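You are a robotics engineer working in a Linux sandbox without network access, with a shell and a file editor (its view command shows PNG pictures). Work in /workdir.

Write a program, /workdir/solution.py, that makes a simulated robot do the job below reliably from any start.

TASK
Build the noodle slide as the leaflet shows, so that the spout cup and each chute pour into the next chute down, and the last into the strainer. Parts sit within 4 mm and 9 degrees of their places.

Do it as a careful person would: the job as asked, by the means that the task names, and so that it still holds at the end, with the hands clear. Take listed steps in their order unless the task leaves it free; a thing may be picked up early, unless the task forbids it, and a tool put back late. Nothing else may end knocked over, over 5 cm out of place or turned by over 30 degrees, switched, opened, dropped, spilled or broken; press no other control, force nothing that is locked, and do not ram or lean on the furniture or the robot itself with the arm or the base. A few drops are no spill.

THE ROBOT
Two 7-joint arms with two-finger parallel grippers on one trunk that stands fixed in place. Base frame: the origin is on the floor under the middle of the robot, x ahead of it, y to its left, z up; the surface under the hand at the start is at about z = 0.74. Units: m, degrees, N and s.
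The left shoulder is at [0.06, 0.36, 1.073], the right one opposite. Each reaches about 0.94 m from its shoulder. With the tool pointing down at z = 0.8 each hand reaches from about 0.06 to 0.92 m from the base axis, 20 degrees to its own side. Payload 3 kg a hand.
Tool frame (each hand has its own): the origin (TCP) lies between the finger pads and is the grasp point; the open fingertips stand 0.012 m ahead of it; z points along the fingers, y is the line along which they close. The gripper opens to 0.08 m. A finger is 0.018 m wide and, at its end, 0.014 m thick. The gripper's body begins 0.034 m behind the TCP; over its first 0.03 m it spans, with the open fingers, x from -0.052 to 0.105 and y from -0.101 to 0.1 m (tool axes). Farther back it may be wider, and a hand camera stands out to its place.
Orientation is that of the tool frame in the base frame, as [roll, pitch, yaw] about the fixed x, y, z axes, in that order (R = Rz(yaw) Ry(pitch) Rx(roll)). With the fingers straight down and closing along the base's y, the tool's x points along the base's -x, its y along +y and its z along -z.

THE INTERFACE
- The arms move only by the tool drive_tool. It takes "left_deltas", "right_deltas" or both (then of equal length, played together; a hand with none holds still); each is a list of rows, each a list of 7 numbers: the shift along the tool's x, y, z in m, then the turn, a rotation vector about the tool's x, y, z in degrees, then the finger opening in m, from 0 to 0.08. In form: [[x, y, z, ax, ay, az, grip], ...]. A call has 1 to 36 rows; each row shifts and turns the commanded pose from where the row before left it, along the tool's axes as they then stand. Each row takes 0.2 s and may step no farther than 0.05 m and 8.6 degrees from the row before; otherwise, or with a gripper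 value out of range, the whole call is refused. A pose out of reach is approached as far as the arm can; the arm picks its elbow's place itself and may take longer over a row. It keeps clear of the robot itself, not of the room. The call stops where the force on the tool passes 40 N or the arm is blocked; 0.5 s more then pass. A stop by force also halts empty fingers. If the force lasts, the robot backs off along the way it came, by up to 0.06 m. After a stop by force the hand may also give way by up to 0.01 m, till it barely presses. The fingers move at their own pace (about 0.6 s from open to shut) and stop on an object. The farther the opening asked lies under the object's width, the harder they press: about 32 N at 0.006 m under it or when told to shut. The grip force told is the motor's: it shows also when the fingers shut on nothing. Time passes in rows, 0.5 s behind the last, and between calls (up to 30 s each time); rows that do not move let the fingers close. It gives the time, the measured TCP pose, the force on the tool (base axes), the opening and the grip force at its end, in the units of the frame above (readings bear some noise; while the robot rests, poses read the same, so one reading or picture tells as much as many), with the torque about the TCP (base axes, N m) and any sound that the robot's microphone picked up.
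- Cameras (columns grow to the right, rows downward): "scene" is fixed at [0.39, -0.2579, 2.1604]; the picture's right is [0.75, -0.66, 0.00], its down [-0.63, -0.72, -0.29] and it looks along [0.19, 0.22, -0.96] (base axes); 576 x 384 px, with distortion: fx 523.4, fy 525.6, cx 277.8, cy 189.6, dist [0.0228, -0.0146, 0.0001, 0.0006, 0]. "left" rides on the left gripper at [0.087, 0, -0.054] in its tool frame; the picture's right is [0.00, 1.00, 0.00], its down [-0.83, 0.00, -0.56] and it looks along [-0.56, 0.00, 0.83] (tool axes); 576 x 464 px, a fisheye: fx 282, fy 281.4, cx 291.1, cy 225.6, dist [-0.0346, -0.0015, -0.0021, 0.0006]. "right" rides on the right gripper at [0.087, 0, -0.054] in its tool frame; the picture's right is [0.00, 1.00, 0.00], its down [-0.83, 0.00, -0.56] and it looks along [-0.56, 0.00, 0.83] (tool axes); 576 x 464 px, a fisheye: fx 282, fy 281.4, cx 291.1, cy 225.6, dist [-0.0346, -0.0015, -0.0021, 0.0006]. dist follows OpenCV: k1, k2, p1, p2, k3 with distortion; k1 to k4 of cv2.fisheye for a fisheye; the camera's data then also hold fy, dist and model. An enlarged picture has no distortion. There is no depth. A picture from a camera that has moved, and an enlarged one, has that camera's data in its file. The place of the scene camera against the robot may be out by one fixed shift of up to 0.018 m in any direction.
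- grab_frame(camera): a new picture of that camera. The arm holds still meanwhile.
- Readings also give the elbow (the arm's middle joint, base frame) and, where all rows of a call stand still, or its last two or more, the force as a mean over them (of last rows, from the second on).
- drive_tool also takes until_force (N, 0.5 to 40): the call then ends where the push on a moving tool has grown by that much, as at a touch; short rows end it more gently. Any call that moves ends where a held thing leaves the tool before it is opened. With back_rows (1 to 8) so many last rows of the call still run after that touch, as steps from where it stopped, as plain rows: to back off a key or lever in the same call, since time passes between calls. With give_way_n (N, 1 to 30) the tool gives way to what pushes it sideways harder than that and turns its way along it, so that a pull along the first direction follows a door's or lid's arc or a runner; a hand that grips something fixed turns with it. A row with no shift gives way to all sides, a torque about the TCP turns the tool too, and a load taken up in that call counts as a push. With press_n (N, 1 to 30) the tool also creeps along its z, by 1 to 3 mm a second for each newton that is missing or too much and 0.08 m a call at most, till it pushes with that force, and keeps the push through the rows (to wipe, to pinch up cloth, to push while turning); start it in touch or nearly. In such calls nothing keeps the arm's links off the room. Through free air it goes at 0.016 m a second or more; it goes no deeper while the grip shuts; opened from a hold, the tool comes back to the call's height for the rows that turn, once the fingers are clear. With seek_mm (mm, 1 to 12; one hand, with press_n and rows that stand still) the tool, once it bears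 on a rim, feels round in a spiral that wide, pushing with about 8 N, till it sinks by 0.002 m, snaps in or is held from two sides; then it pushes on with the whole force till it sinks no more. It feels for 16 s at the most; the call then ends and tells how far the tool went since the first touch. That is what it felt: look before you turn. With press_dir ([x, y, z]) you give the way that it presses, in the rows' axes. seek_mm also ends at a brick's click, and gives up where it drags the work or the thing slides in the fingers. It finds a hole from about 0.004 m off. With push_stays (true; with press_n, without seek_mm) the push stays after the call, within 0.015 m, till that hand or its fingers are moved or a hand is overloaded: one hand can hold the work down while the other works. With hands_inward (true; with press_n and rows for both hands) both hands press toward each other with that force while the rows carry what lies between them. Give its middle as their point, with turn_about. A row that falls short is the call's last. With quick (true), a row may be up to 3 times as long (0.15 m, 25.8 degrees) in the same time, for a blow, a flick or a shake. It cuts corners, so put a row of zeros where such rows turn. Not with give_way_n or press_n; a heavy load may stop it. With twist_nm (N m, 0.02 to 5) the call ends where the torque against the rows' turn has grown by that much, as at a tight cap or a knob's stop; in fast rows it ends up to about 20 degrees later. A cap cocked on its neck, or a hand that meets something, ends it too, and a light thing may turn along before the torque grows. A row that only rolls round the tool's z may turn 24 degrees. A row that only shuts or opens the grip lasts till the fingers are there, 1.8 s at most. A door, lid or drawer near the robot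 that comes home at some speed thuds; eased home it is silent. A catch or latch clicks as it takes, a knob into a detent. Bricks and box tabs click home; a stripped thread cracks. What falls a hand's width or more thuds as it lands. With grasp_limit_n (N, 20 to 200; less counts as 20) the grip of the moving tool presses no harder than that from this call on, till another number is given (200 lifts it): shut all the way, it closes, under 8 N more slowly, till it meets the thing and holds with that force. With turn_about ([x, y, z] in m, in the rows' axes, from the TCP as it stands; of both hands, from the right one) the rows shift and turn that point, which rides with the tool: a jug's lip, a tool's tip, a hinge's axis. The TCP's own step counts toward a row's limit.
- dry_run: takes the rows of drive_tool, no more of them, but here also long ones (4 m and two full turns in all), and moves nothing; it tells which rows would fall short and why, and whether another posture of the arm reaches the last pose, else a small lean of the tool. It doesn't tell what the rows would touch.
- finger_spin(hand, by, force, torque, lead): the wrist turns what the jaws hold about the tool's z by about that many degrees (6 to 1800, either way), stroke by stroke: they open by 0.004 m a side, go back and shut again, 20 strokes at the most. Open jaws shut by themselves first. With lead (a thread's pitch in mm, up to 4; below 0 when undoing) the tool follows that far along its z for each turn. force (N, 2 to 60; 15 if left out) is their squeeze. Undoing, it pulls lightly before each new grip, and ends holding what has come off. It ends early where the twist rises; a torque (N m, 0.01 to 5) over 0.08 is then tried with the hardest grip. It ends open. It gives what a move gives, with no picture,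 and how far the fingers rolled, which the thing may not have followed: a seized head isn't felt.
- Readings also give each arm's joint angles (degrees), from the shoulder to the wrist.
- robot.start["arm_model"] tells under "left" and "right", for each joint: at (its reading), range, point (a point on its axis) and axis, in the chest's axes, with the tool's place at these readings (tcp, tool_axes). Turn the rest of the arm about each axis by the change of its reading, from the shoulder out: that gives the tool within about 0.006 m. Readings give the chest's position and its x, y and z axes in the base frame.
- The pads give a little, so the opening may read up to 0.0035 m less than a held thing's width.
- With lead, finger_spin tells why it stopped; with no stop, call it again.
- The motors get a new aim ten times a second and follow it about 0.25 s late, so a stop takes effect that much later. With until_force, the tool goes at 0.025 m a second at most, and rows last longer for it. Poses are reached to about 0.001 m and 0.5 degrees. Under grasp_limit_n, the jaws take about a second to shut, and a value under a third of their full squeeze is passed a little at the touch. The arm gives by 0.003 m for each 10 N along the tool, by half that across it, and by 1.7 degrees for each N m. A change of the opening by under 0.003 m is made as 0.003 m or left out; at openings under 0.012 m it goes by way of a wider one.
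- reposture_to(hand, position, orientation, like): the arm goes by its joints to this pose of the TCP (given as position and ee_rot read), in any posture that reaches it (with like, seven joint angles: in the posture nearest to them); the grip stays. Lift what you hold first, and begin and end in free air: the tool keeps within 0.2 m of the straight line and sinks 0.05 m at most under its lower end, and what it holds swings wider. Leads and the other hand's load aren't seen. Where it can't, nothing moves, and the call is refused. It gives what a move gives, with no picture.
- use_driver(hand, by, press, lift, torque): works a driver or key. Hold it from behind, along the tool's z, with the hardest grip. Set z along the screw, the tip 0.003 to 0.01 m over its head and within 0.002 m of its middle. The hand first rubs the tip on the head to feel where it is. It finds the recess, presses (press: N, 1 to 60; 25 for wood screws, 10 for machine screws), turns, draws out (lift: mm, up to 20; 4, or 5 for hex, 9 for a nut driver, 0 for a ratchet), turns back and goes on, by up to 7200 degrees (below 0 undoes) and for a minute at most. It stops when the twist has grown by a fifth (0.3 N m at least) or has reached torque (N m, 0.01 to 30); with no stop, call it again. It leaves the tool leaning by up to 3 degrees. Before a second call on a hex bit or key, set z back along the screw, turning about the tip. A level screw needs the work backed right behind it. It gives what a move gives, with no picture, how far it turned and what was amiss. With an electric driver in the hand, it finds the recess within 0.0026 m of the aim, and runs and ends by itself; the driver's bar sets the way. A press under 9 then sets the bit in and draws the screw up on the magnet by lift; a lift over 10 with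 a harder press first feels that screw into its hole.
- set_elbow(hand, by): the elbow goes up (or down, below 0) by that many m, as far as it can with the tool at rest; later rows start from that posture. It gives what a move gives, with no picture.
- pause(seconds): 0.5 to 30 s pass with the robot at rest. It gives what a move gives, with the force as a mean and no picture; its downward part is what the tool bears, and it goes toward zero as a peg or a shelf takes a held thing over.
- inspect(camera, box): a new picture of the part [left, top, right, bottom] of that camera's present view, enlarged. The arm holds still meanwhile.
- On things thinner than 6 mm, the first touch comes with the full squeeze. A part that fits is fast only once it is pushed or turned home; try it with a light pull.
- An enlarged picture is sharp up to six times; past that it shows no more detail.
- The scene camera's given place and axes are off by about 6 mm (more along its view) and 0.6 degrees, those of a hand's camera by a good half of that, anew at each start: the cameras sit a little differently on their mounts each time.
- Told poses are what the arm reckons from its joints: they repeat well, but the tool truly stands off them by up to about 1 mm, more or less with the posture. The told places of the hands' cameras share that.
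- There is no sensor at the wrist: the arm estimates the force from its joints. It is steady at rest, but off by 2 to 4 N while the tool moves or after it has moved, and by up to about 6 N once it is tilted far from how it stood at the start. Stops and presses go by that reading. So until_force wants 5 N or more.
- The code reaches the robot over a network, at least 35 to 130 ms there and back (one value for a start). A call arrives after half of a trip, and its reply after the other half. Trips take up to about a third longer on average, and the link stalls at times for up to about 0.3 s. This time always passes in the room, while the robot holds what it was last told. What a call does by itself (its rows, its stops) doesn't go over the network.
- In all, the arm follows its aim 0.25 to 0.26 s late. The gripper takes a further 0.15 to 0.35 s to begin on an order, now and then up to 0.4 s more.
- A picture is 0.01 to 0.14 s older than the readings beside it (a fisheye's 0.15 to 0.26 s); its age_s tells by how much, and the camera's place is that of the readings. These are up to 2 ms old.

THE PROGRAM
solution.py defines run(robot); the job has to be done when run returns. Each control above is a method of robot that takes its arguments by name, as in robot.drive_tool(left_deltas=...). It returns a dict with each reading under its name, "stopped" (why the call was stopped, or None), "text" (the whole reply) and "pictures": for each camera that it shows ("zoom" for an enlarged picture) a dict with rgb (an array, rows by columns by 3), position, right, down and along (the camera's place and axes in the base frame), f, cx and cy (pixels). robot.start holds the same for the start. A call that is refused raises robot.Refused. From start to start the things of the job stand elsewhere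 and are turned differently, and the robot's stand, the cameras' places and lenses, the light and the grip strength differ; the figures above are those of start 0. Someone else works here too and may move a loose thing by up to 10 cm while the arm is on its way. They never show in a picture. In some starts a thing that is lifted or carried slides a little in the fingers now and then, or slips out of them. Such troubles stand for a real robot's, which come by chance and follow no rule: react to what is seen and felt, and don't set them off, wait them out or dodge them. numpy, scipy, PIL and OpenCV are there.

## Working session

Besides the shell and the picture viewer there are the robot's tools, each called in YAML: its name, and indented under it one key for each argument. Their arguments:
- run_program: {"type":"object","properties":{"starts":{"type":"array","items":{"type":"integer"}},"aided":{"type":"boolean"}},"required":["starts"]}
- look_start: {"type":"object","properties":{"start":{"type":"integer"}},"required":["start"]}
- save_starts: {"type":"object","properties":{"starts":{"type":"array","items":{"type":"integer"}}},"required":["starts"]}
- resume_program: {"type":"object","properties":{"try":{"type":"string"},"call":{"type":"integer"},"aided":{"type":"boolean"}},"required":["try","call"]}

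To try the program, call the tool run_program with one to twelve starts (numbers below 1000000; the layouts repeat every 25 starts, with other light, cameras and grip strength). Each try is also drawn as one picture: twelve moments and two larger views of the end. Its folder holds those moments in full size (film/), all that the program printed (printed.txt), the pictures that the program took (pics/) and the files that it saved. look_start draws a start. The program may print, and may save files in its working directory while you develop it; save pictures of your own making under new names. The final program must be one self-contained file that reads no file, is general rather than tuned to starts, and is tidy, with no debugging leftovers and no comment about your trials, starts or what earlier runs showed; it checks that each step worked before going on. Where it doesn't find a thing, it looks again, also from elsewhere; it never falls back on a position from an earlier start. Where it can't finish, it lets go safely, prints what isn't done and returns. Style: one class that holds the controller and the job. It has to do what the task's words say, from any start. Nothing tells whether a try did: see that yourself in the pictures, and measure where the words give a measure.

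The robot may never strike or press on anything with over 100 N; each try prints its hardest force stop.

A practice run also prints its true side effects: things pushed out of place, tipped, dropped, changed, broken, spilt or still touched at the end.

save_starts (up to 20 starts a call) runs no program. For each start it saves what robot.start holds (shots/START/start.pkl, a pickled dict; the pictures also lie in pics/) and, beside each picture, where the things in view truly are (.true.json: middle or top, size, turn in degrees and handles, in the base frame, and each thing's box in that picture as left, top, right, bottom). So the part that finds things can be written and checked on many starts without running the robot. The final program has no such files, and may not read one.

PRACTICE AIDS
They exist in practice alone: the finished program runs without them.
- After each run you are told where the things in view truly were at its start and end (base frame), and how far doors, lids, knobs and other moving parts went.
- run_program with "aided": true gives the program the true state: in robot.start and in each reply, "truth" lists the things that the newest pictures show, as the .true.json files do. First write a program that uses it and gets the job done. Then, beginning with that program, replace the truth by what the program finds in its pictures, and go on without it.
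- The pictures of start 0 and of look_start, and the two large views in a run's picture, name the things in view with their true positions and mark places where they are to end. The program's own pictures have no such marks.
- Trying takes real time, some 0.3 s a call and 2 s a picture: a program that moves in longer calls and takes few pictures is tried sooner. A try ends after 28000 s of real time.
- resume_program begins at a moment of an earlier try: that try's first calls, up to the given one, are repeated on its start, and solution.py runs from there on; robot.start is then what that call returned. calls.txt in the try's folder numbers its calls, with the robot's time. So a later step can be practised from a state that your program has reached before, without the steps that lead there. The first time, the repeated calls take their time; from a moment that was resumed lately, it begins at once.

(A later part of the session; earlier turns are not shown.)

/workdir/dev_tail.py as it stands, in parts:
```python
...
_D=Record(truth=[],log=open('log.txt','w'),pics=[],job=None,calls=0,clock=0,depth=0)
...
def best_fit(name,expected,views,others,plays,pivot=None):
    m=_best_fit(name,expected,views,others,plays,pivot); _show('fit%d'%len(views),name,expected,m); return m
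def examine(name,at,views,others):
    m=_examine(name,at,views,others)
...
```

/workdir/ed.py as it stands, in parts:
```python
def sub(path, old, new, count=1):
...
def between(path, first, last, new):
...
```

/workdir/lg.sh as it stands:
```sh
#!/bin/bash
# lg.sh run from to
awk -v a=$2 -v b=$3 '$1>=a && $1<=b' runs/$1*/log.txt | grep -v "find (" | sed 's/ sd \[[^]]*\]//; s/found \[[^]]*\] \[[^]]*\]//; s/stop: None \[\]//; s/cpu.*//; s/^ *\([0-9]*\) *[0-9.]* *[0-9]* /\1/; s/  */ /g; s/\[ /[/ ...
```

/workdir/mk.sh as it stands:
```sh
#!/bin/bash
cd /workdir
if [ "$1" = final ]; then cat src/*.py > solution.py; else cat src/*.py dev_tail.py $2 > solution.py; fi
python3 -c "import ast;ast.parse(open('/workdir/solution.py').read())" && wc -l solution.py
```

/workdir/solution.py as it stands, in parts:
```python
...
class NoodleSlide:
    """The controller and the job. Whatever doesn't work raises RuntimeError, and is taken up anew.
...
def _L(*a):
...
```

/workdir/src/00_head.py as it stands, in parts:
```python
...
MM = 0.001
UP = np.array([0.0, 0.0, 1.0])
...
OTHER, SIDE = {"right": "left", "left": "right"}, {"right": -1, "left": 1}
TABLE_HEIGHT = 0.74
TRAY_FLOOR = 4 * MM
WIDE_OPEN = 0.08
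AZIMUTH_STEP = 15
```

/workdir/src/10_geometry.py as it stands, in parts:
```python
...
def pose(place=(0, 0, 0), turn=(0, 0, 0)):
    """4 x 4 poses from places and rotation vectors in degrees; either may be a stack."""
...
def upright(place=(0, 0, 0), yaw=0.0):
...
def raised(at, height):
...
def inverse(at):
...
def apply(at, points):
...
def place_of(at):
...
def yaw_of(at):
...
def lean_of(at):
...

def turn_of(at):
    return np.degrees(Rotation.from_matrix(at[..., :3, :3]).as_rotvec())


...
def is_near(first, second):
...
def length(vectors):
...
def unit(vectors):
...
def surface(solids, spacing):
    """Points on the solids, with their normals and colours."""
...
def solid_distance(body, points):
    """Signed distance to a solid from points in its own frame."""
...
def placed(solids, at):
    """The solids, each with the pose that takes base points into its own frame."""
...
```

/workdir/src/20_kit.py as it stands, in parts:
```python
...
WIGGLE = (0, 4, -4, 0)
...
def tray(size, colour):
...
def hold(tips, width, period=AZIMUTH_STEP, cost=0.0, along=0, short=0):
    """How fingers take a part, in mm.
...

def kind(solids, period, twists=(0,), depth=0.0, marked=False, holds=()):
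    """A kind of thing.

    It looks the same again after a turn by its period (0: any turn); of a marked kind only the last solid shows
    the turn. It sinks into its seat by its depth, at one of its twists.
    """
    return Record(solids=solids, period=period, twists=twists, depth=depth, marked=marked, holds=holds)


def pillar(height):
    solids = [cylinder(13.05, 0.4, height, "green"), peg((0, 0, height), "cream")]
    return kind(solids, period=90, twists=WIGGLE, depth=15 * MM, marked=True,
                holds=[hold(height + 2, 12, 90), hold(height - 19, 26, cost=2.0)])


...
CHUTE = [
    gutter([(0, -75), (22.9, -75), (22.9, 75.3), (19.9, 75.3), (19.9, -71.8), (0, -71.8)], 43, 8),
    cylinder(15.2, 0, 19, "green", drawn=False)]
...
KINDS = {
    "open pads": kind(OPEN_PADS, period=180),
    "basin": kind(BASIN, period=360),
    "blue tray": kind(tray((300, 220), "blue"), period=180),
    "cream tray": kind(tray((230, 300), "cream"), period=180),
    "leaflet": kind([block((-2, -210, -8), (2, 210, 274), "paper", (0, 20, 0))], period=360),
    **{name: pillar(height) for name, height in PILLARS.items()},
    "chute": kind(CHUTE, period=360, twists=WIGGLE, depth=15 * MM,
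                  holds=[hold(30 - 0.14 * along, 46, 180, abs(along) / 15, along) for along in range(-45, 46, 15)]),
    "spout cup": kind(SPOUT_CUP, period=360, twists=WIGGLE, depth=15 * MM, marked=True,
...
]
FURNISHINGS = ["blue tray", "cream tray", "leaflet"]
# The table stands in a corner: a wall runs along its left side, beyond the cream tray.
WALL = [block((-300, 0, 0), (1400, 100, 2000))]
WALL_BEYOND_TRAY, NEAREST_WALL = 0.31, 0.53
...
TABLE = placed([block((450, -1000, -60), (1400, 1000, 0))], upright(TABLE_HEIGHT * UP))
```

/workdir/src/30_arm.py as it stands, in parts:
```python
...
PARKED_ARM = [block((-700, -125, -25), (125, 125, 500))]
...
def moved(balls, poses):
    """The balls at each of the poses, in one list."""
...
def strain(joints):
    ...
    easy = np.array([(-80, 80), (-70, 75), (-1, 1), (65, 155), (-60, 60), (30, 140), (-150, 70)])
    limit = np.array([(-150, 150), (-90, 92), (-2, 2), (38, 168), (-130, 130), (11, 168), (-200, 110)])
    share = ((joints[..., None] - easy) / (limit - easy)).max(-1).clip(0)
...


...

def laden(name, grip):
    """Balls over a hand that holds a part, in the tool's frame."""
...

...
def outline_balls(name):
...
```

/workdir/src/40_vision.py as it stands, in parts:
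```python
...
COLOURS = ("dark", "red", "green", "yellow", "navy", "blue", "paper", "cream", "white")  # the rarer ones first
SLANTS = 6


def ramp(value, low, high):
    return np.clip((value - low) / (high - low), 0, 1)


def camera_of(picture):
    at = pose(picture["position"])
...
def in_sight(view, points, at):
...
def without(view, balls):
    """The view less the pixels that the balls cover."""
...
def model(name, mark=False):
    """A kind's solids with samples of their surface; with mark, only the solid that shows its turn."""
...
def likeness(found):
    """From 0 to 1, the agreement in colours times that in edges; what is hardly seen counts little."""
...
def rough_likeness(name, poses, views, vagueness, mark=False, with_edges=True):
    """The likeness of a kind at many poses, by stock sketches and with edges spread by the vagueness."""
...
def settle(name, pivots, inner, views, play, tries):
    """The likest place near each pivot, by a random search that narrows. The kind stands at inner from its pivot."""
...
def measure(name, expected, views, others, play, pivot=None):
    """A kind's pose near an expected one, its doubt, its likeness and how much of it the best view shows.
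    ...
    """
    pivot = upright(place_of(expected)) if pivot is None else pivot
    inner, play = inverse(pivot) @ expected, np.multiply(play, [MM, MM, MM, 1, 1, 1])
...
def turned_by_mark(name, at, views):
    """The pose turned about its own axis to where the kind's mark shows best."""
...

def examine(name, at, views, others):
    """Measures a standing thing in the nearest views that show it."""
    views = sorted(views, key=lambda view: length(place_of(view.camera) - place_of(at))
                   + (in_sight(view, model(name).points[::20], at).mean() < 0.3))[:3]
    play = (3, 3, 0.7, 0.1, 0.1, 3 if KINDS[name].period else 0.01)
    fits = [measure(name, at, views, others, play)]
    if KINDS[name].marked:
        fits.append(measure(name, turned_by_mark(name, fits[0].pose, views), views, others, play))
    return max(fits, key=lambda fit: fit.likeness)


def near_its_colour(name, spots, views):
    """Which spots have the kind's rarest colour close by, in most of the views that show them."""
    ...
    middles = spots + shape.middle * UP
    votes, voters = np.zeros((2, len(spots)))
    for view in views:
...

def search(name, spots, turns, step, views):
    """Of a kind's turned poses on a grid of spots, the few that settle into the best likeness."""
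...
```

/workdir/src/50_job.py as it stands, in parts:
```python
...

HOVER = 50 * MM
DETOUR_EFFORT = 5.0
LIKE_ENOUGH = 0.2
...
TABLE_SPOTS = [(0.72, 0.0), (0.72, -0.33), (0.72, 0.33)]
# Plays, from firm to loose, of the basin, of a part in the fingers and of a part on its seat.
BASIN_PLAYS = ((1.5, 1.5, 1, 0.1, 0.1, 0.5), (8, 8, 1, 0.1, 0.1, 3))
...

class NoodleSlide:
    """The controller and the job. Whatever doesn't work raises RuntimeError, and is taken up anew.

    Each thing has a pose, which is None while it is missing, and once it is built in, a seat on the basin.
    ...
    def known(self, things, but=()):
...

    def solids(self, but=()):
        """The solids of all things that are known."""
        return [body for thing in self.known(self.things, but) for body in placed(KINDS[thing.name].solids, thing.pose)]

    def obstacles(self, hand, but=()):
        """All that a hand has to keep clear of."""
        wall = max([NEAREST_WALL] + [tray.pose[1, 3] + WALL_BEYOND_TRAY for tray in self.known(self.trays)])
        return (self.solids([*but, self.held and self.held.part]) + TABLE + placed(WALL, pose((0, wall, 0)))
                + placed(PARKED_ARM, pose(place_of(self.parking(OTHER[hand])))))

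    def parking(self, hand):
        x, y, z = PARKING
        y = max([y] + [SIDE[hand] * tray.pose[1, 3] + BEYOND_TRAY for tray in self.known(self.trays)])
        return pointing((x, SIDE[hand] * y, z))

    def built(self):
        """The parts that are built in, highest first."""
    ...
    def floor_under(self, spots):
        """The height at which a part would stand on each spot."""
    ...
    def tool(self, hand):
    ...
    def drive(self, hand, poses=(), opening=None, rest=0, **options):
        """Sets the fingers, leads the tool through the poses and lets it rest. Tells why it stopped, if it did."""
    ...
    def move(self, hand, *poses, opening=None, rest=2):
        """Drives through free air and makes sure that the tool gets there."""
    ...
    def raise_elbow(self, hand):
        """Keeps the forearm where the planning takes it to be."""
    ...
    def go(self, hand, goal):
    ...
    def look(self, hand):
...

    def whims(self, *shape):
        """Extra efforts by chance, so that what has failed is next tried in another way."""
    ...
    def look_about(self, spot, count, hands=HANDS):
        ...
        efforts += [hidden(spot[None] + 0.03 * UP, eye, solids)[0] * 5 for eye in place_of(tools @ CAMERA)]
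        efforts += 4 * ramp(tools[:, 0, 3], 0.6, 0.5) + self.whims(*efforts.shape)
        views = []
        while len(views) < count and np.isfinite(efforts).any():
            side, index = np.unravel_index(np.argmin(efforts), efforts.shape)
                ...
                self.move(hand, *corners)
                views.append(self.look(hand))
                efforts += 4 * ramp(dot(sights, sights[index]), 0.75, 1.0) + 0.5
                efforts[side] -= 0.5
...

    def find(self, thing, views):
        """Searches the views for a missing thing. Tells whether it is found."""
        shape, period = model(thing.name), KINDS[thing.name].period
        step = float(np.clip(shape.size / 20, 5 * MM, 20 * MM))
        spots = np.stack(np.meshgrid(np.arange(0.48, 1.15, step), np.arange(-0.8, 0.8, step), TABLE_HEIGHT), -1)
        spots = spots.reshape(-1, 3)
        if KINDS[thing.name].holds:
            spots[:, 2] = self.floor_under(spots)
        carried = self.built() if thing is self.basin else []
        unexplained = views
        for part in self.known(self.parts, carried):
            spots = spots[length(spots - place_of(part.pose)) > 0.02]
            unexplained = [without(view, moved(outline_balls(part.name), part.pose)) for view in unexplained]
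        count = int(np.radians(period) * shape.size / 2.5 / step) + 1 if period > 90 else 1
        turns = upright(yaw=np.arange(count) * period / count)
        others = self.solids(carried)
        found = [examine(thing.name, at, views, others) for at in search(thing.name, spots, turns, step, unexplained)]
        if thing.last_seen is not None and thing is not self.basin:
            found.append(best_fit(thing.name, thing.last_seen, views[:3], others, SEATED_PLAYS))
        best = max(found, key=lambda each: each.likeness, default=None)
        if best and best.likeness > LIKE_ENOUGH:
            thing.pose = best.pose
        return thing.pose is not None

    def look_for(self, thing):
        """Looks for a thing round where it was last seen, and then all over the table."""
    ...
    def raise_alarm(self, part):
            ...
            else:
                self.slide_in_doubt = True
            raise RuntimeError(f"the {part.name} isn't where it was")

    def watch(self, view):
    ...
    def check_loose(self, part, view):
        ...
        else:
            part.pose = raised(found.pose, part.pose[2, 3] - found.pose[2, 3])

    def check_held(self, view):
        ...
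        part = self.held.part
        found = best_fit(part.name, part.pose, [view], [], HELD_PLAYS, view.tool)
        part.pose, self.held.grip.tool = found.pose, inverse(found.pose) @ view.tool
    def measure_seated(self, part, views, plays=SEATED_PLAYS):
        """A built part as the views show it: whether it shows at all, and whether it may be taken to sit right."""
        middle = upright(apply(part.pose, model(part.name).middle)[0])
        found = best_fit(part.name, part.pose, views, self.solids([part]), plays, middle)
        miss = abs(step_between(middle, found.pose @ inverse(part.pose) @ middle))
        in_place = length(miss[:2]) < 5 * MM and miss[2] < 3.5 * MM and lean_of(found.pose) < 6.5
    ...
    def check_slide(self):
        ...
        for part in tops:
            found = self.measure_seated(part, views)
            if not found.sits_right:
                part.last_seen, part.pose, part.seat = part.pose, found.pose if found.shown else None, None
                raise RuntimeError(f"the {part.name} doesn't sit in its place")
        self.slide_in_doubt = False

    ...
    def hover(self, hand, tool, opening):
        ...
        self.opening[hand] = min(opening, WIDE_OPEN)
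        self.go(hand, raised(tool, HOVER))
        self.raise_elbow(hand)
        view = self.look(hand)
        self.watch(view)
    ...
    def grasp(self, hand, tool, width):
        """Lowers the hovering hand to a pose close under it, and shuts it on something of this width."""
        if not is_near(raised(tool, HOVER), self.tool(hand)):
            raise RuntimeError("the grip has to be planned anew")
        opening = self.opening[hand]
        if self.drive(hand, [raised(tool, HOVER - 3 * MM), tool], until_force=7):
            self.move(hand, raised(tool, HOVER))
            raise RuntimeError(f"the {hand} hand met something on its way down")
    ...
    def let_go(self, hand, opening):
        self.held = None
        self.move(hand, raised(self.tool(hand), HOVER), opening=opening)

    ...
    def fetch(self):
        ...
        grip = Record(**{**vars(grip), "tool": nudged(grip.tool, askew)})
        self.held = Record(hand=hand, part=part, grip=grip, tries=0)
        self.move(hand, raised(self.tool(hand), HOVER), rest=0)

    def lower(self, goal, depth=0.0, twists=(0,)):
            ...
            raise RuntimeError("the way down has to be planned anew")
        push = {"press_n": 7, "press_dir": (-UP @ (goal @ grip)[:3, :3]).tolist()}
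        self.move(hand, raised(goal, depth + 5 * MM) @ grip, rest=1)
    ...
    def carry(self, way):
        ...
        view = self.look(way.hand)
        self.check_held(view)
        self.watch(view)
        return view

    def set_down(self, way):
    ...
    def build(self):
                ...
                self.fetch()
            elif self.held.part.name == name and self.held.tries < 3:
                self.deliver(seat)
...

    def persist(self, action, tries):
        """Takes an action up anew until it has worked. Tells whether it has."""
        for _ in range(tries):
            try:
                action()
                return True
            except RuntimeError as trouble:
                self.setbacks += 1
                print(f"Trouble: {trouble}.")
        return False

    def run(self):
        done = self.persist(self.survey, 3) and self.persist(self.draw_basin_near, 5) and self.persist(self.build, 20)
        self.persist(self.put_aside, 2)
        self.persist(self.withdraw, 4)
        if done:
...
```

View /workdir/v/a.png

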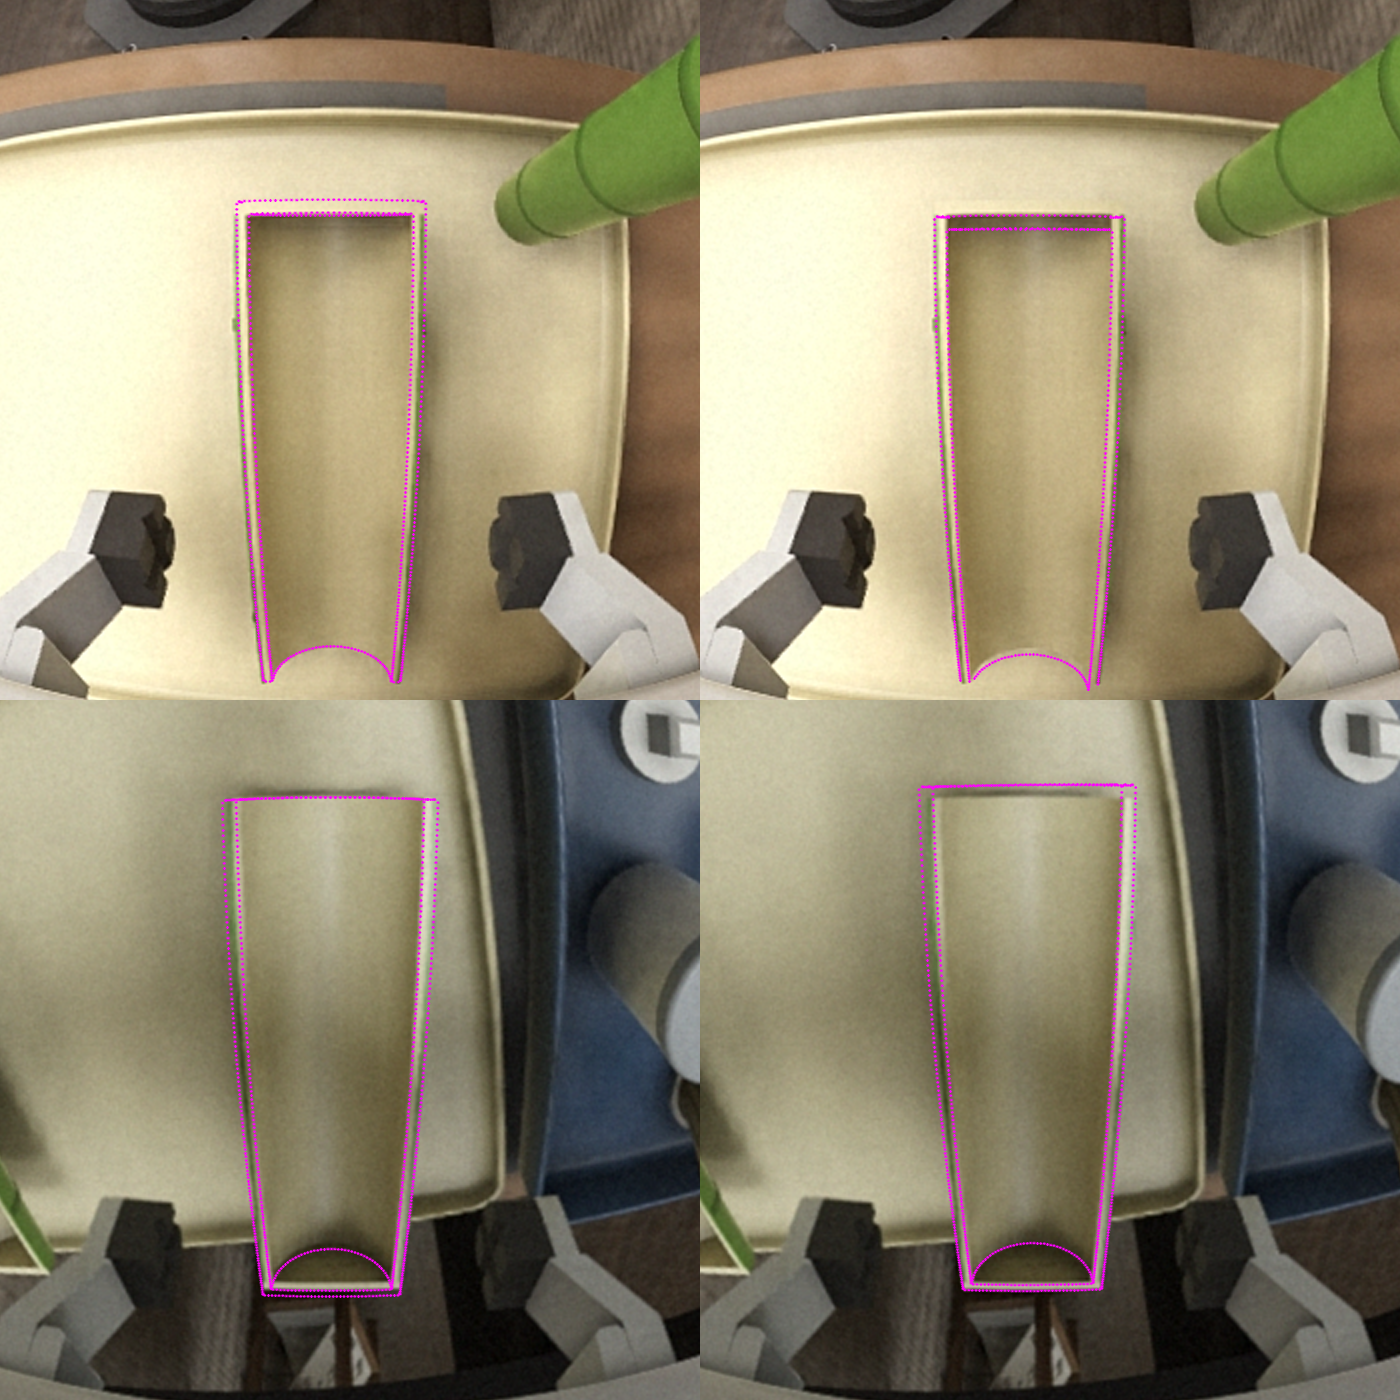

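```bash
cd /workdir && cat > t27.py <<'E'
from t5 import *
from t5 import _D,_true,_err
from scipy.spatial import ConvexHull
for name in ('chute','spout cup','shortest pillar','lid','dish','strainer'):
    S=KINDS[name].solids; pts=surface(S,0.7*MM)[0]
    g=np.random.default_rng(0).uniform(pts.min(0),pts.max(0),(300000,3)); ins=np.zeros(len(g),bool)
    for b,into in placed(S,pose()): ins|=solid_distance(b,apply(into,g))<0
    c=g[ins].mean(0); H=ConvexHull(pts); V=pts[H.vertices]
    # basins of attraction: descend the height of the middle over directions
    d=unit(np.random.default_rng(1).normal(size=(400,3))); rng=np.random.default_rng(2)
    h=lambda d:((V-c)@d.T).max(0)
    for k in range(600):
        e=unit(d+rng.normal(size=d.shape)*0.03*0.995**k); b=h(e)<h(d); d[b]=e[b]
    if KINDS[name].period<360: d=np.column_stack([length(d[:,:2]),0*d[:,0],d[:,2]])
    out=[]
    for x in d:
        for o in out:
            if x@o[0]>0.995: o[1]+=1; break
        else: out.append([x,1])
    print(name,c*1000)
    for x,n in sorted(out,key=lambda o:-o[1])[:8]: print('   down',x,'n',n,'tilt %.1f'%np.degrees(np.arccos(-x[2])),'h %.1f'%(1000*h(x[None])[0]))
P=load('024_start22'); print([x for x in P[38]['truth'] if 'chute' in x['name']])
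sheet([draw(P[i],1,['chute']) if 0 else cv2.imdecode(P[i]['pic']['rgb'],1)[...,::-1] for i in (36,37,38,39)],2)
E
python3 t27.py
```

```text
chute [-4.1  -0.03 24.2 ]
   down [-0.03  0.98 -0.19] n 87 tilt 79.2 h 19.3
   down [-0.03 -0.98 -0.19] n 86 tilt 79.2 h 19.2
   down [ 0.14 -0.    0.99] n 79 tilt 172.0 h 18.9
   down [-0. -0. -1.] n 74 tilt 0.0 h 24.2
   down [-0.44 -0.04 -0.9 ] n 20 tilt 26.4 h 26.5
   down [-0.4   0.45 -0.8 ] n 5 tilt 37.0 h 26.6
   down [ 0.14 -0.22  0.97] n 4 tilt 165.0 h 23.5
   down [ 0.09 -0.78  0.61] n 4 tilt 127.9 h 29.6
spout cup [ 0.55  0.01 25.88]
   down [-0.  0. -1.] n 48 tilt 0.0 h 25.6
   down [ 0.37  0.93 -0.  ] n 38 tilt 89.7 h 26.6
   down [ 0. -0.  1.] n 38 tilt 180.0 h 36.5
   down [ 0.48 -0.72 -0.51] n 34 tilt 59.6 h 27.0
   down [ 0.37 -0.93 -0.  ] n 27 tilt 89.7 h 26.6
   down [ 0.48  0.72 -0.5 ] n 25 tilt 60.0 h 26.9
   down [-0.55  0.67 -0.5 ] n 11 tilt 60.0 h 27.4
   down [-0.71  0.71 -0.  ] n 11 tilt 89.7 h 27.2
shortest pillar [-0.01 -0.02 20.22]
   down [1. 0. 0.] n 351 tilt 90.0 h 13.0
   down [ 0. -0. -1.] n 48 tilt 0.0 h 19.8
   down [0. 0. 1.] n 1 tilt 180.0 h 29.8
lid [-0.02 -0.02  7.08]
   down [ 0.  0. -1.] n 261 tilt 0.0 h 7.1
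   down [0.54 0.   0.84] n 126 tilt 147.0 h 18.3
   down [ 0. -0.  1.] n 13 tilt 180.0 h 17.0
dish [-0.01 -0.06 11.34]
   down [ 0.97  0.   -0.26] n 222 tilt 75.1 h 17.6
   down [ 0. -0. -1.] n 100 tilt 0.0 h 11.3
   down [0. 0. 1.] n 78 tilt 180.0 h 14.7
strainer [ 0.06 -0.03 17.46]
   down [ 0.98  0.   -0.21] n 227 tilt 78.1 h 25.6
   down [ 0. -0. -1.] n 100 tilt 0.0 h 17.0
   down [0. 0. 1.] n 73 tilt 180.0 h 22.9
[{'name': 'bamboo chute', 'centre': [0.557, -0.157, 0.813], 'size': [0.152, 0.046, 0.053], 'yaw': 90.0, 'tilt': 0, 'foot_top_z': [0.787, 0.84]}, {'name': 'bamboo chute', 'centre': [0.65, 0.175, 0.77], 'size': [0.152, 0.046, 0.053], 'yaw': 1.0, 'tilt': 0, 'foot_top_z': [0.744, 0.797]}, {'name': 'bamboo chute', 'centre': [0.593, 0.095, 0.774], 'size': [0.152, 0.046, 0.053], 'yaw': 159.0, 'tilt': 29, 'foot_top_z': [0.714, 0.834]}]
```

View /workdir/v/a.png

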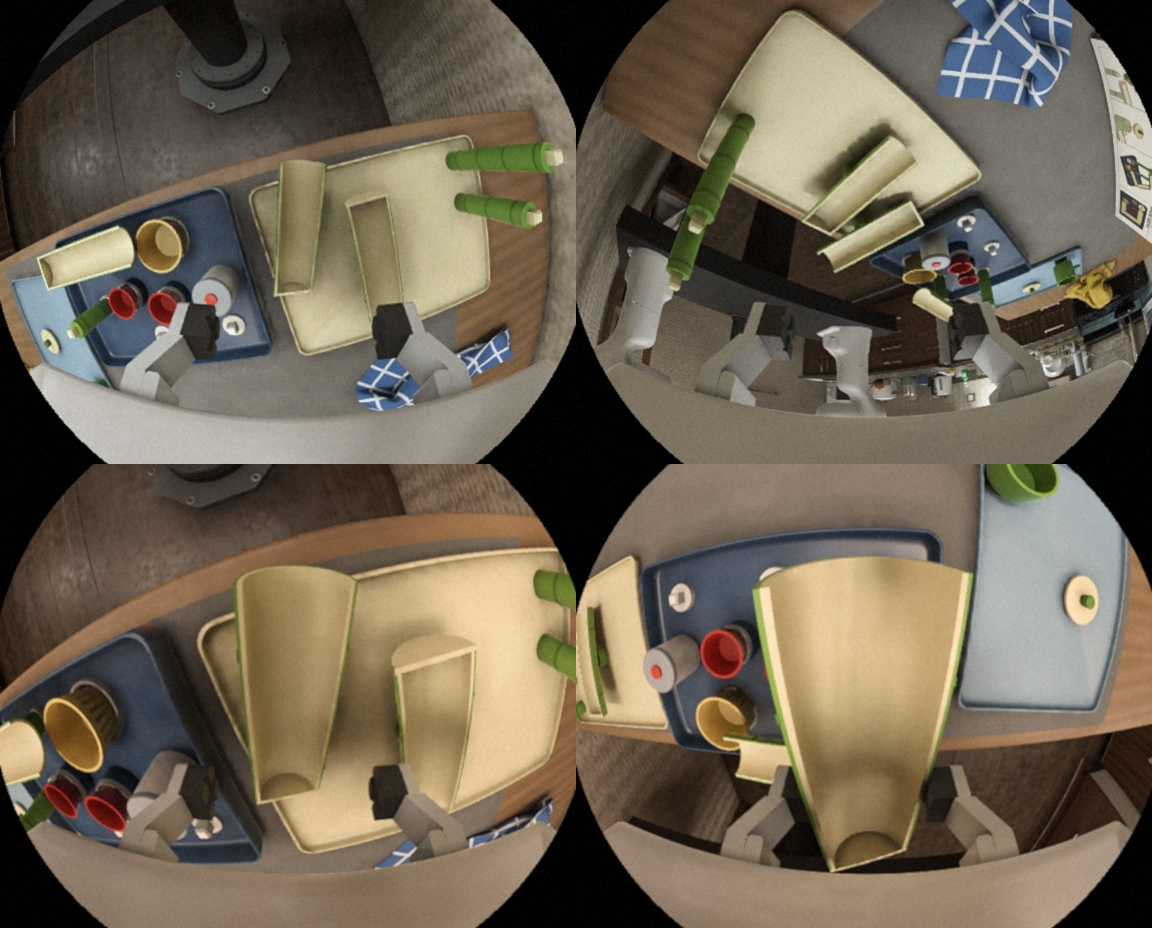

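```bash
cd /workdir && ./lg.sh 024_start105 0 90 170 | awk '/plan pump/{f=1} f' | head -48; cat ed.py
```

```text
35 plan pump right final=True effort 0.0 tilt 0 open 62/44 along 0 
37 set_elbow {'hand': 'right', 'by': 0.1} None
38 PIC 12 right
38 exam pump like 0.45 share 1.00 step [0.2 0.2 -0.1 0. 0. 0.] err [-0.9 0.2 1.] yaw -34.3 lean 0.0/0
39 drive right 4 {'uf': 7} [773. -486.1 784.3] F [-1.6 0.1 1.2] w 0.0619 
41 fetch w 43.6 err [-0.2 0.3 0.9] yaw -34.2 lean 0.4/0 
41 plan pump right final=True effort 0.0 tilt -0 open 62/44 along -0 
43 set_elbow {'hand': 'right', 'by': 0.1} None
44 PIC 13 right
44 fit1 pump like 0.35 share 0.69 step [-0.5 0.8 -0. 1.2 0.9 0.] err [-0.8 -0.5 0.8] yaw -34.3 lean 1.1/1
44 fit1 basin like 0.47 share 0.69 step [-1. -0.5 0.1 0.1 0. -0.] err [-0.6 -0.1 0.1] yaw -0.3 lean 0.1/0
46 drive right 1 {'uf': 6} [661.5 -4.5 804.3] F [-1.3 -0.2 1.6] w 0.0436 stop: force [] 
47 drive right 2 {'press_n': 7} [661.9 -4.1 803.7] F [-3.7 -1.1 4.3] w 0.0436 
48 drive right 2 {'press_n': 7} [662.2 -4. 803.2] F [-2.6 -2.4 5.] w 0.0436 
49 drive right 2 {'press_n': 7} [661.5 -4.2 799.7] F [-2.4 -1.3 0.1] w 0.0436 
50 drive right 4 {'press_n': 7} [661.8 -4. 799.4] F [-4.4 -3.6 6.3] w 0.0436 
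51 !!MOVED noodle basin [2. 8. 0.] to [0.652, -0.104, 0.756] yaw -94.0 -93.0 tilt 0 foot 0.74 [('right', [0.6622, -0.0033, 0.8398]), ('left', [0.3993, 0.3784, 1.1001])]
51 lower RAISES ("the pump didn't sink into its place")
51 deliver RAISES ("the pump didn't sink into its place")
53 PIC 14 right
55 PIC 15 right
57 PIC 16 right
57 fit3 basin like 0.32 share 1.00 step [-7.2 1.4 1. 0. 0. 0.9] err [-0.2 -2. 1.] yaw -0.4 lean 0.0/0
57 check_slide 
57 plan pump right final=True effort 0.3 tilt 1 open 62/44 along -0 
59 PIC 17 right
59 fit1 pump like 0.32 share 0.69 step [-0. 0.1 -0. 0.2 0.1 0.] err [-0.7 0.1 1.4] yaw -35.1 lean 0.2/2
59 fit1 basin like 0.44 share 0.69 step [-1.5 -0.8 0.1 0. 0. 0.] err [-1. -0.5 0.1] yaw -0.3 lean 0.0/0
61 drive right 1 {'uf': 6} [662.1 3.9 804.8] F [-1.3 -0.4 0.3] w 0.0436 stop: force [] 
62 drive right 2 {'press_n': 7} [661.3 3.3 803.3] F [-4.9 -2.4 6.4] w 0.0436 
63 drive right 2 {'press_n': 7} [662.1 3.7 801.] F [-2.5 -1.3 0.8] w 0.0436 
64 drive right 4 {'press_n': 7} [662.1 3.8 796.8] F [-4.4 -1.8 1.8] w 0.0436 
64 lower twist 10 gap 5.3 err [-0.6 0.3 -3.9] yaw -44.3 lean 0.0/2 
65 !!MOVED water pump [0. 1. -4.] to [0.662, 0.006, 0.78] yaw -4.0 -3.0 tilt 0 foot 0.752 [('right', [0.6619, 0.004, 0.8461]), ('left', [0.3994, 0.3788, 1.0999])]
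66 PIC 18 right
66 fit1 pump like 0.40 share 1.00 step [1.4 -0.8 0.4 -0.4 -0.2 0.1] err [-0.4 -0.9 0.4] yaw -35.3 lean 0.4/0
66 deliver ==== open 12 
66 plan strainer right final=True effort 0.0 tilt 0 open 80/62 along 0 
68 PIC 19 right
68 exam strainer like 0.62 share 1.00 step [-0.3 -0.2 -0. -0. -0. 0.] err [-0.7 -0.3 0.4] yaw 0.0 lean 0.0/0
69 drive right 4 {'uf': 7} [719.3 -395.7 784.2] F [0. -0.3 1.8] w 0.0799 
71 fetch w 58.7 err [0.1 0.3 1.2] yaw 0.0 lean 0.1/0 
71 plan strainer right final=True effort 0.0 tilt -0 open 80/62 along 0 
73 PIC 20 right
73 fit1 strainer like 0.63 share 0.78 step [-0. 0. -0.2 -0.1 -0.1 0.] err [-0.6 0.5 0.8] yaw 0.0 lean 0.3/0
73 fit1 basin like 0.40 share 0.35 step [-1. -0.4 -0.2 0.1 -0.1 -0.1] err [-0.6 -0.9 -0.2] yaw -0.4 lean 0.1/0
75 drive right 1 {'uf': 6} [591.7 -42.5 786.4] F [-0.5 -0.8 2.] w 0.0587 stop: force [] 
75 lower twist 0 gap 0.7 err [-1.1 -1.1 -0.3] yaw 0.0 lean 0.1/0 
def sub(path, old, new, count=1):
    s=open(path).read()
    assert s.count(old)>=1, (path, old)
    assert count!=1 or s.count(old)==1, ('many', old)
    open(path,'w').write(s.replace(old,new))
def between(path, first, last, new):
    s=open(path).read(); a=s.index(first); b=s.index(last,a+1)
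    open(path,'w').write(s[:a]+new+s[b:])
J='src/50_job.py'; K='src/20_kit.py'; A='src/30_arm.py'; V='src/40_vision.py'; G='src/10_geometry.py'; H='src/00_head.py'
```

```bash
cd /workdir && cp -r src src_old5 && cat > e1.py <<'E'
from ed import *
# ---- kit
sub(K,'''def kind(solids, period, twists=(0,), depth=0.0, marked=False, holds=()):
    """A kind of thing.

    It looks the same again after a turn by its period (0: any turn); of a marked kind only the last solid shows
    the turn. It sinks into its seat by its depth, at one of its twists.
    """
    return Record(solids=solids, period=period, twists=twists, depth=depth, marked=marked, holds=holds)
''','''def kind(solids, period, twists=(0,), depth=0.0, marked=False, holds=(), falls=()):
    """A kind of thing.

    It looks the same again after a turn by its period (0: any turn); of a marked kind only the last solid shows
    the turn. It sinks into its seat by its depth, at one of its twists. Its falls are the turns by which it topples.
    """
    return Record(solids=solids, period=period, twists=twists, depth=depth, marked=marked, holds=holds, falls=falls)
''')
sub(K,'''    return kind(solids, period=90, twists=WIGGLE, depth=15 * MM, marked=True,
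                holds=[hold(height + 2, 12, 90), hold(height - 19, 26, cost=2.0)])
''','''    holds = [hold(height + 2, 12, 90), hold(height - 19, 26, cost=2), hold(height - 19, 26, cost=6, short=8)]
    return kind(solids, period=90, twists=WIGGLE, depth=15 * MM, marked=True, holds=holds, falls=[(0, 90, 0)])
''')
sub(K,'''    "chute": kind(CHUTE, period=360, twists=WIGGLE, depth=15 * MM,
''','''    "chute": kind(CHUTE, period=360, twists=WIGGLE, depth=15 * MM, falls=[(0, -26, 0), (20, -25, 0), (-20, -25, 0)],
''')
sub(K,'''FURNISHINGS = ["blue tray", "cream tray", "leaflet"]
''','')
# ---- arm
sub(A,'(-130, 130), (11, 168)','(-130, 130), (18, 168)')
sub(A,'''def laden(name, grip):''','''def above(tool, height=HOVER):
    """The pose from which open fingers come down to this one without moving along the line on which they close."""
    return pose(height * unit(UP - tool[2, 1] * tool[:3, 1])) @ tool


def laden(name, grip):''')
sub(H,'WIDE_OPEN = 0.08\n','WIDE_OPEN = 0.08\nHOVER = 50 * MM\n')
sub(J,'HOVER = 50 * MM\n','')
# ---- geometry
sub(G,'''def turn_of(at):''','''def has_fallen(at):
    return lean_of(at) > 8


def turn_of(at):''')
# ---- vision
between(V,'def examine(','def near_its_colour','''def examine(name, at, views, others):
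    """Measures a loose thing in the nearest views that show it."""
    views = sorted(views, key=lambda view: length(place_of(view.camera) - place_of(at))
                   + (in_sight(view, model(name).points[::20], at).mean() < 0.3))[:3]
    plays = FALLEN_PLAYS if has_fallen(at) else np.multiply(STANDING_PLAYS, [1] * 5 + [KINDS[name].period > 0 or 0.01])
    fits = [best_fit(name, at, views, others, plays)]
    if KINDS[name].marked:
        fits.append(measure(name, turned_by_mark(name, fits[0].pose, views), views, others, plays[-1]))
    return max(fits, key=lambda fit: fit.likeness)


''')
between(V,'def near_its_colour','    votes, voters','''def near_its_colour(name, middles, views):
    """Which points have the kind's rarest colour close by, in most of the views that show them."""
    channel = COLOURS.index(model(name).palette[0])
''')
sub(V,'np.zeros((2, len(spots)))','np.zeros((2, len(middles)))')
s=open(V).read(); s=s[:s.index('def search(')]+'''def at_rest(name, fall):
    """A kind's pose after a fall, with its middle over the origin and its lowest point on the floor."""
    shape, at = model(name), pose(turn=fall)
    return pose(-np.append(apply(at, shape.middle)[0, :2], apply(at, shape.points)[:, 2].min())) @ at


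def search(name, rest, spots, step, views):
    """Of a kind at rest in any turn on a grid of spots, the few poses that settle into the best likeness."""
    size, period = model(name).size, 360 if has_fallen(rest) else KINDS[name].period
    spots = spots[near_its_colour(name, spots + apply(rest, model(name).middle) * UP, views)]
    if not len(spots):
        return []
    count = int(np.radians(period) * size / 2.5 / step) + 1 if period > 90 else 1
    pivots = upright(spots[:, None], np.arange(count) * period / count).reshape(-1, 4, 4)
    match = rough_likeness(name, pivots @ rest, views, 0.6 * step, with_edges=False)
    pivots = pivots[np.argsort(-match)[:4000]]
    match = rough_likeness(name, pivots @ rest, views, 0.6 * step)
    extent = apply(pivots, np.array([[-1, 0, 0], [1, 0, 0]]) * size / 3 * (period > 90))
    seeds = []
    while len(seeds) < 25 and match.max() > 0:
        seeds.append(pivots[np.argmax(match)])
        match[length(extent - extent[np.argmax(match)]).max(1) < 2.5 * step] = 0
    give = [4 * MM, 10, 5] if has_fallen(rest) else [1 * MM, 0, 0]
    play = np.array([step, step, *give, np.degrees(2.5 * step / size)]) * 0.7
    seeds, match = settle(name, np.array(seeds), rest, views, play, 60 if has_fallen(rest) else 30)
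    return seeds[np.argsort(-match)[:3]] @ rest
'''
open(V,'w').write(s)
sub(V,'''SLANTS = 6
''','''SLANTS = 6
# How far a thing may be from where it is expected, in mm and degrees, each from firm to loose.
STANDING_PLAYS = ((1, 1, 0.7, 0.1, 0.1, 1), (3, 3, 0.7, 0.1, 0.1, 3))
FALLEN_PLAYS = ((2, 2, 2, 3, 3, 2), (4, 4, 4, 8, 8, 4))
BASIN_PLAYS = ((1.5, 1.5, 1, 0.1, 0.1, 0.5), (8, 8, 1, 0.1, 0.1, 3))
HELD_PLAYS = ((1.2, 0.7, 1.2, 0.3, 1.5, 0.7), (3, 0.7, 3, 0.7, 5, 1), (8, 0.7, 8, 1, 14, 1.5))
SEATED_PLAYS = ((1.5, 1.5, 1, 1, 1, 2), (3, 3, 3, 6, 6, 4), (8, 8, 7, 12, 12, 10))
''')
sub(V,'pivot = upright(place_of(expected)) if pivot is None else pivot','pivot = upright(apply(expected, model(name).middle)[0]) if pivot is None else pivot')
between(J,'# Plays, from firm','\n\nclass Noodle','')
# ---- job
between(J,'    def solids(self','    def parking','''    def solids(self, but=()):
        """The solids of all things that are known and in no hand."""
        things = self.known(self.things, [*but, self.held and self.held.part])
        return [body for thing in things for body in placed(KINDS[thing.name].solids, thing.pose)]

    def obstacles(self, hand, but=()):
        """All that a hand has to keep clear of, while the other one is parked."""
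        wall = max([NEAREST_WALL] + [tray.pose[1, 3] + WALL_BEYOND_TRAY for tray in self.known(self.trays)])
        parked = self.parking(OTHER[hand])
        bodies = TABLE + placed(WALL, pose((0, wall, 0))) + placed(PARKED_ARM, pose(place_of(parked)))
        if self.held and self.held.hand != hand:
            bodies += placed(KINDS[self.held.part.name].solids, parked @ inverse(self.held.grip.tool))
        return self.solids(but) + bodies

''')
sub(J,'''    def whims(self''','''    def past_load(self, view):
        """The view less what the held part covers."""
        return without(view, moved(outline_balls(self.held.part.name), self.held.part.pose)) if self.held else view

    def whims(self''')
sub(J,'''        efforts += 4 * ramp(tools[:, 0, 3], 0.6, 0.5) + self.whims(*efforts.shape)
''','''        efforts += 4 * ramp(tools[:, 0, 3], 0.6, 0.5) + self.whims(*efforts.shape)
        efforts += [[6 * bool(self.held and self.held.hand == hand)] for hand in hands]
''')
sub(J,'''                views.append(self.look(hand))
                efforts +=''','''                views.append(self.past_load(self.look(hand)))
                efforts +=''')
between(J,'    def find(self','    def look_for','''    def find(self, thing, views):
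        """Searches the views for a missing thing; one that has got lost may have fallen over. Tells if it is found."""
        name, lost = thing.name, thing.last_seen is not None and thing is not self.basin
        step = float(np.clip(model(name).size / 20, 5 * MM, 20 * MM))
        spots = np.stack(np.meshgrid(np.arange(0.48, 1.15, step), np.arange(-0.8, 0.8, step), TABLE_HEIGHT), -1)
        spots = spots.reshape(-1, 3)
        if KINDS[name].holds:
            spots[:, 2] = self.floor_under(spots)
        carried = self.built() if thing is self.basin else []
        unexplained = views
        for part in self.known(self.parts, [*carried, self.held and self.held.part]):
            spots = spots[length(spots - place_of(part.pose)) > 0.02]
            unexplained = [without(view, moved(outline_balls(part.name), part.pose)) for view in unexplained]
        others, rests = self.solids(carried), [pose(), *(at_rest(name, fall) for fall in KINDS[name].falls if lost)]
        fits = [examine(name, at, views, others) for rest in rests for at in search(name, rest, spots, step, unexplained)]
        if lost:
            fits.append(best_fit(name, thing.last_seen, views[:3], others, SEATED_PLAYS))
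        best = max(fits, key=lambda fit: fit.likeness * (0.9 if has_fallen(fit.pose) else 1), default=None)
        if best and best.likeness > LIKE_ENOUGH:
            thing.pose = best.pose
        return thing.pose is not None

''')
sub(J,'''            part.pose = raised(found.pose, part.pose[2, 3] - found.pose[2, 3])
''','''            part.pose = found.pose if has_fallen(part.pose) else raised(found.pose, part.pose[2, 3] - found.pose[2, 3])
''')
sub(J,'found = best_fit(part.name, part.pose, [view], [], HELD_PLAYS, view.tool)','found = best_fit(part.name, part.pose, [view], self.solids(), HELD_PLAYS, view.tool)')
between(J,'''        middle = upright(apply(part.pose, model(part.name).middle)[0])''','''        miss = abs(''','''        middle = upright(apply(part.pose, model(part.name).middle)[0])
        found = best_fit(part.name, part.pose, views, self.solids([part]), plays)
''')
sub(J,'''            found = self.measure_seated(part, views)
            if not found.sits_right:
''','''            found = self.measure_seated(part, views)
            if not found.sits_right:
                found = self.measure_seated(part, self.look_about(place_of(part.pose), 2) or views)
            if not found.sits_right:
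''')
sub(J,'''        self.go(hand, raised(tool, HOVER))
        self.raise_elbow(hand)
        view = self.look(hand)''','''        self.go(hand, above(tool))
        self.raise_elbow(hand)
        view = self.look(hand)''')
sub(J,'''        if not is_near(raised(tool, HOVER), self.tool(hand)):
            raise RuntimeError("the grip''','''        if not is_near(above(tool), self.tool(hand)):
            raise RuntimeError("the grip''')
sub(J,'''[raised(tool, HOVER - 3 * MM), tool], until_force=7):
            self.move(hand, raised(tool, HOVER))''','''[above(tool, HOVER - 3 * MM), tool], until_force=7):
            self.move(hand, above(tool))''')
sub(J,'''        self.move(hand, raised(self.tool(hand), HOVER), opening=opening)''','''        self.move(hand, above(self.tool(hand)), opening=opening)''')
sub(J,'''        self.held = Record(hand=hand, part=part, grip=grip, tries=0)
''','''        self.held = Record(hand=hand, part=part, grip=grip, tries=0, fallen=has_fallen(part.pose))
''')
sub(J,'''self.held.part.name == name and self.held.tries < 3:''','''self.held.part.name == name and self.held.tries < 3 and not self.held.fallen:''')
between(J,'''        push = {"press_n"''','''        self.slide_in_doubt = True
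        self.move(hand, raised(self.tool(hand), HOVER - height()))''','''        down, sunk = (-UP @ (goal @ grip)[:3, :3]).tolist(), max(0.6 * depth, 3 * MM)
        self.move(hand, raised(goal, depth + 5 * MM) @ grip, rest=1)
        self.drive(hand, [raised(goal, -3 * MM) @ grip], until_force=6)
        for before, twist in zip((0, *twists), twists):
            if twist != before:
                self.drive(hand, [part.pose @ upright(yaw=twist - before) @ grip], rest=1, press_n=7, press_dir=down)
            if abs(height()) > 1.8 * MM and height() < 0.7 * depth:
                self.drive(hand, rest=4, press_n=9, press_dir=down)
            if height() < sunk:
                break
        if -4.5 * MM < height() < sunk:
            return twist
''')
sub(J,'''        self.check_held(view)
        self.watch(view)
        return view''','''        self.check_held(view)
        view = self.past_load(view)
        self.watch(view)
        return view''')
between(J,'    def persist(','    def run(self)','''    def persist(self, action, tries):
        """Takes an action up anew until it has worked. Tells whether it has."""
        told = None
        for _ in range(tries):
            try:
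                action()
                return True
            except RuntimeError as trouble:
                self.setbacks += 1
                if str(trouble) != told:
                    told = str(trouble)
                    print(f"Trouble: {told}.")
        return False

''')
E
python3 e1.py && ./mk.sh && cat > t28.py <<'E'
from t5 import *
from t5 import _D,_true,_err
P=load('024_start22'); views=[restore(P[i])[1] for i in (36,37)]; j,_=restore(P[37]); _D.truth=P[37]['truth']
part=[p for p in j.parts if p.pose is None][0]; t0=time.time()
_ex=examine
def examine(*a):
    f=_ex(*a); print('  %.2f'%f.likeness,place_of(f.pose),turn_of(upright(yaw=-yaw_of(f.pose))@f.pose),yaw_of(f.pose)); return f
print(j.find(part,views),time.time()-t0)
imgs=[]
for i in (36,37,38):
    v=restore(P[i])[1]; img=cv2.resize(v.rgb[...,::-1].copy(),None,fx=2,fy=2,interpolation=cv2.INTER_CUBIC)
    if i==38: part.pose=examine('chute',part.pose,[v],j.solids([part])).pose
    overlay(img,v,'chute',part.pose,2,(255,0,255)); imgs.append(img[150:750,350:850])
sheet(imgs,3)
E
python3 t28.py
```

```text
1728 solution.py
True 2.3268558979034424
  0.20 [0.58 0.09 0.75] [ 17.09 -21.82   3.32] 159.14687890153954
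```

View /workdir/v/a.png

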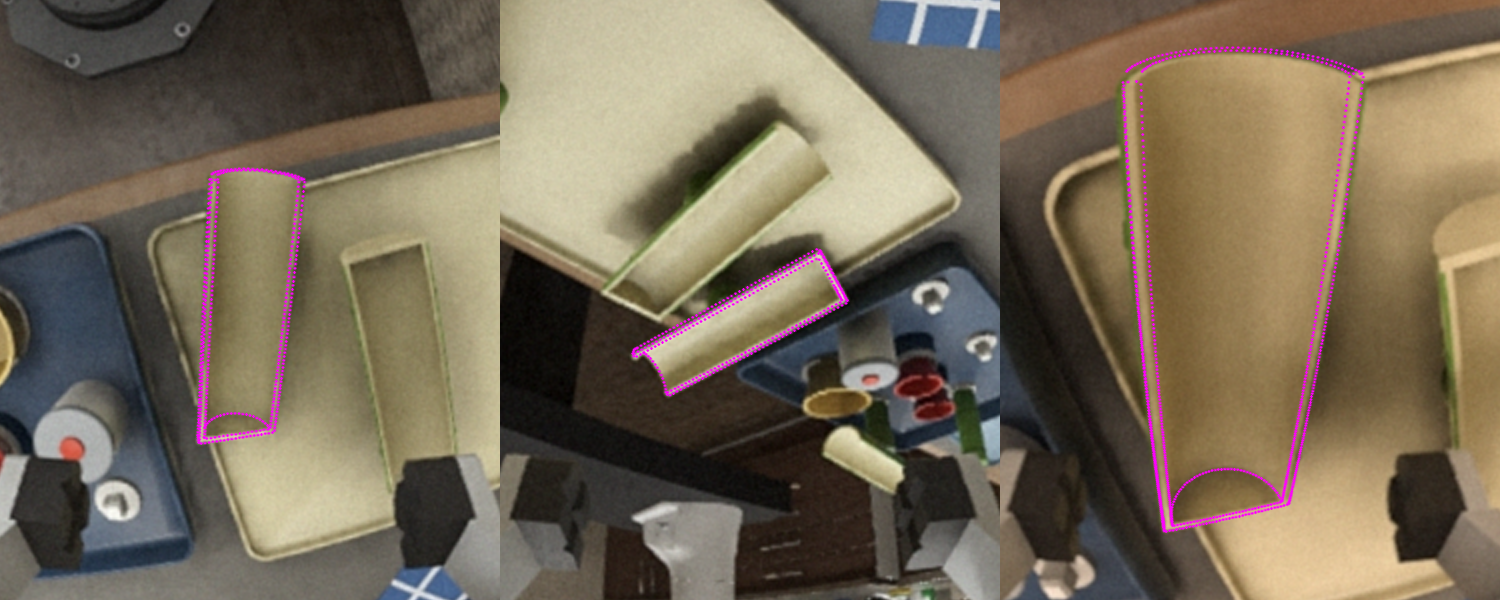

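```bash
cd /workdir && cat mk.sh && cat > drop_tail.py <<'E'
_DROPS={'chute':2,'short pillar':1,'tallest pillar':1,'shortest pillar':1,'spout cup':1}
_fetch0=NoodleSlide.fetch
def _fetch1(self):
    _fetch0(self)
    n=self.held.part.name; h=self.held.hand
    if _DROPS.get(n) and not self.held.fallen and self.setbacks==0:
        _DROPS[n]-=1; r=np.random.default_rng(_D.calls); a=float(r.choice([-8,8])) if 'pillar' in n else float(r.uniform(-8,8))
        w=float(min(self.held.grip.width+0.012,0.08)); _L('##DROP',n,a)
        self.robot.r.drive_tool(**{h+'_deltas':[[0,0,0,0,a,0,0.0],[0,0,0,0,a*('short' in n),0,0.0],[0,0,0,0,0,0,w],[0,0,0,0,0,0,w],[0,0,-0.02,0,0,0,w],[0,0,0,0,0,0,0.0]]})
        self.drive(h,rest=1)
NoodleSlide.fetch=_fetch1
E
cat >> mk.sh <<'E'
[ "$1" = drop ] && cat drop_tail.py >> solution.py
exit 0
E
./mk.sh drop; tail -15 solution.py | head -5; (python3 tplan.py > r1.txt 2>&1 &)
```

```text
#!/bin/bash
cd /workdir
if [ "$1" = final ]; then cat src/*.py > solution.py; else cat src/*.py dev_tail.py $2 > solution.py; fi
python3 -c "import ast;ast.parse(open('/workdir/solution.py').read())" && wc -l solution.py
1728 solution.py
    except Exception as e: _L(_tb.format_exc()); print('CRASH',repr(e))
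    _pk.dump(_D.pics,open('pics.pkl','wb'))
    _verdict()
    _L('wall %.0f'%(_t.time()-_T0),'cpu %.0f'%_t.process_time())
_DROPS={'chute':2,'short pillar':1,'tallest pillar':1,'shortest pillar':1,'spout cup':1}
```

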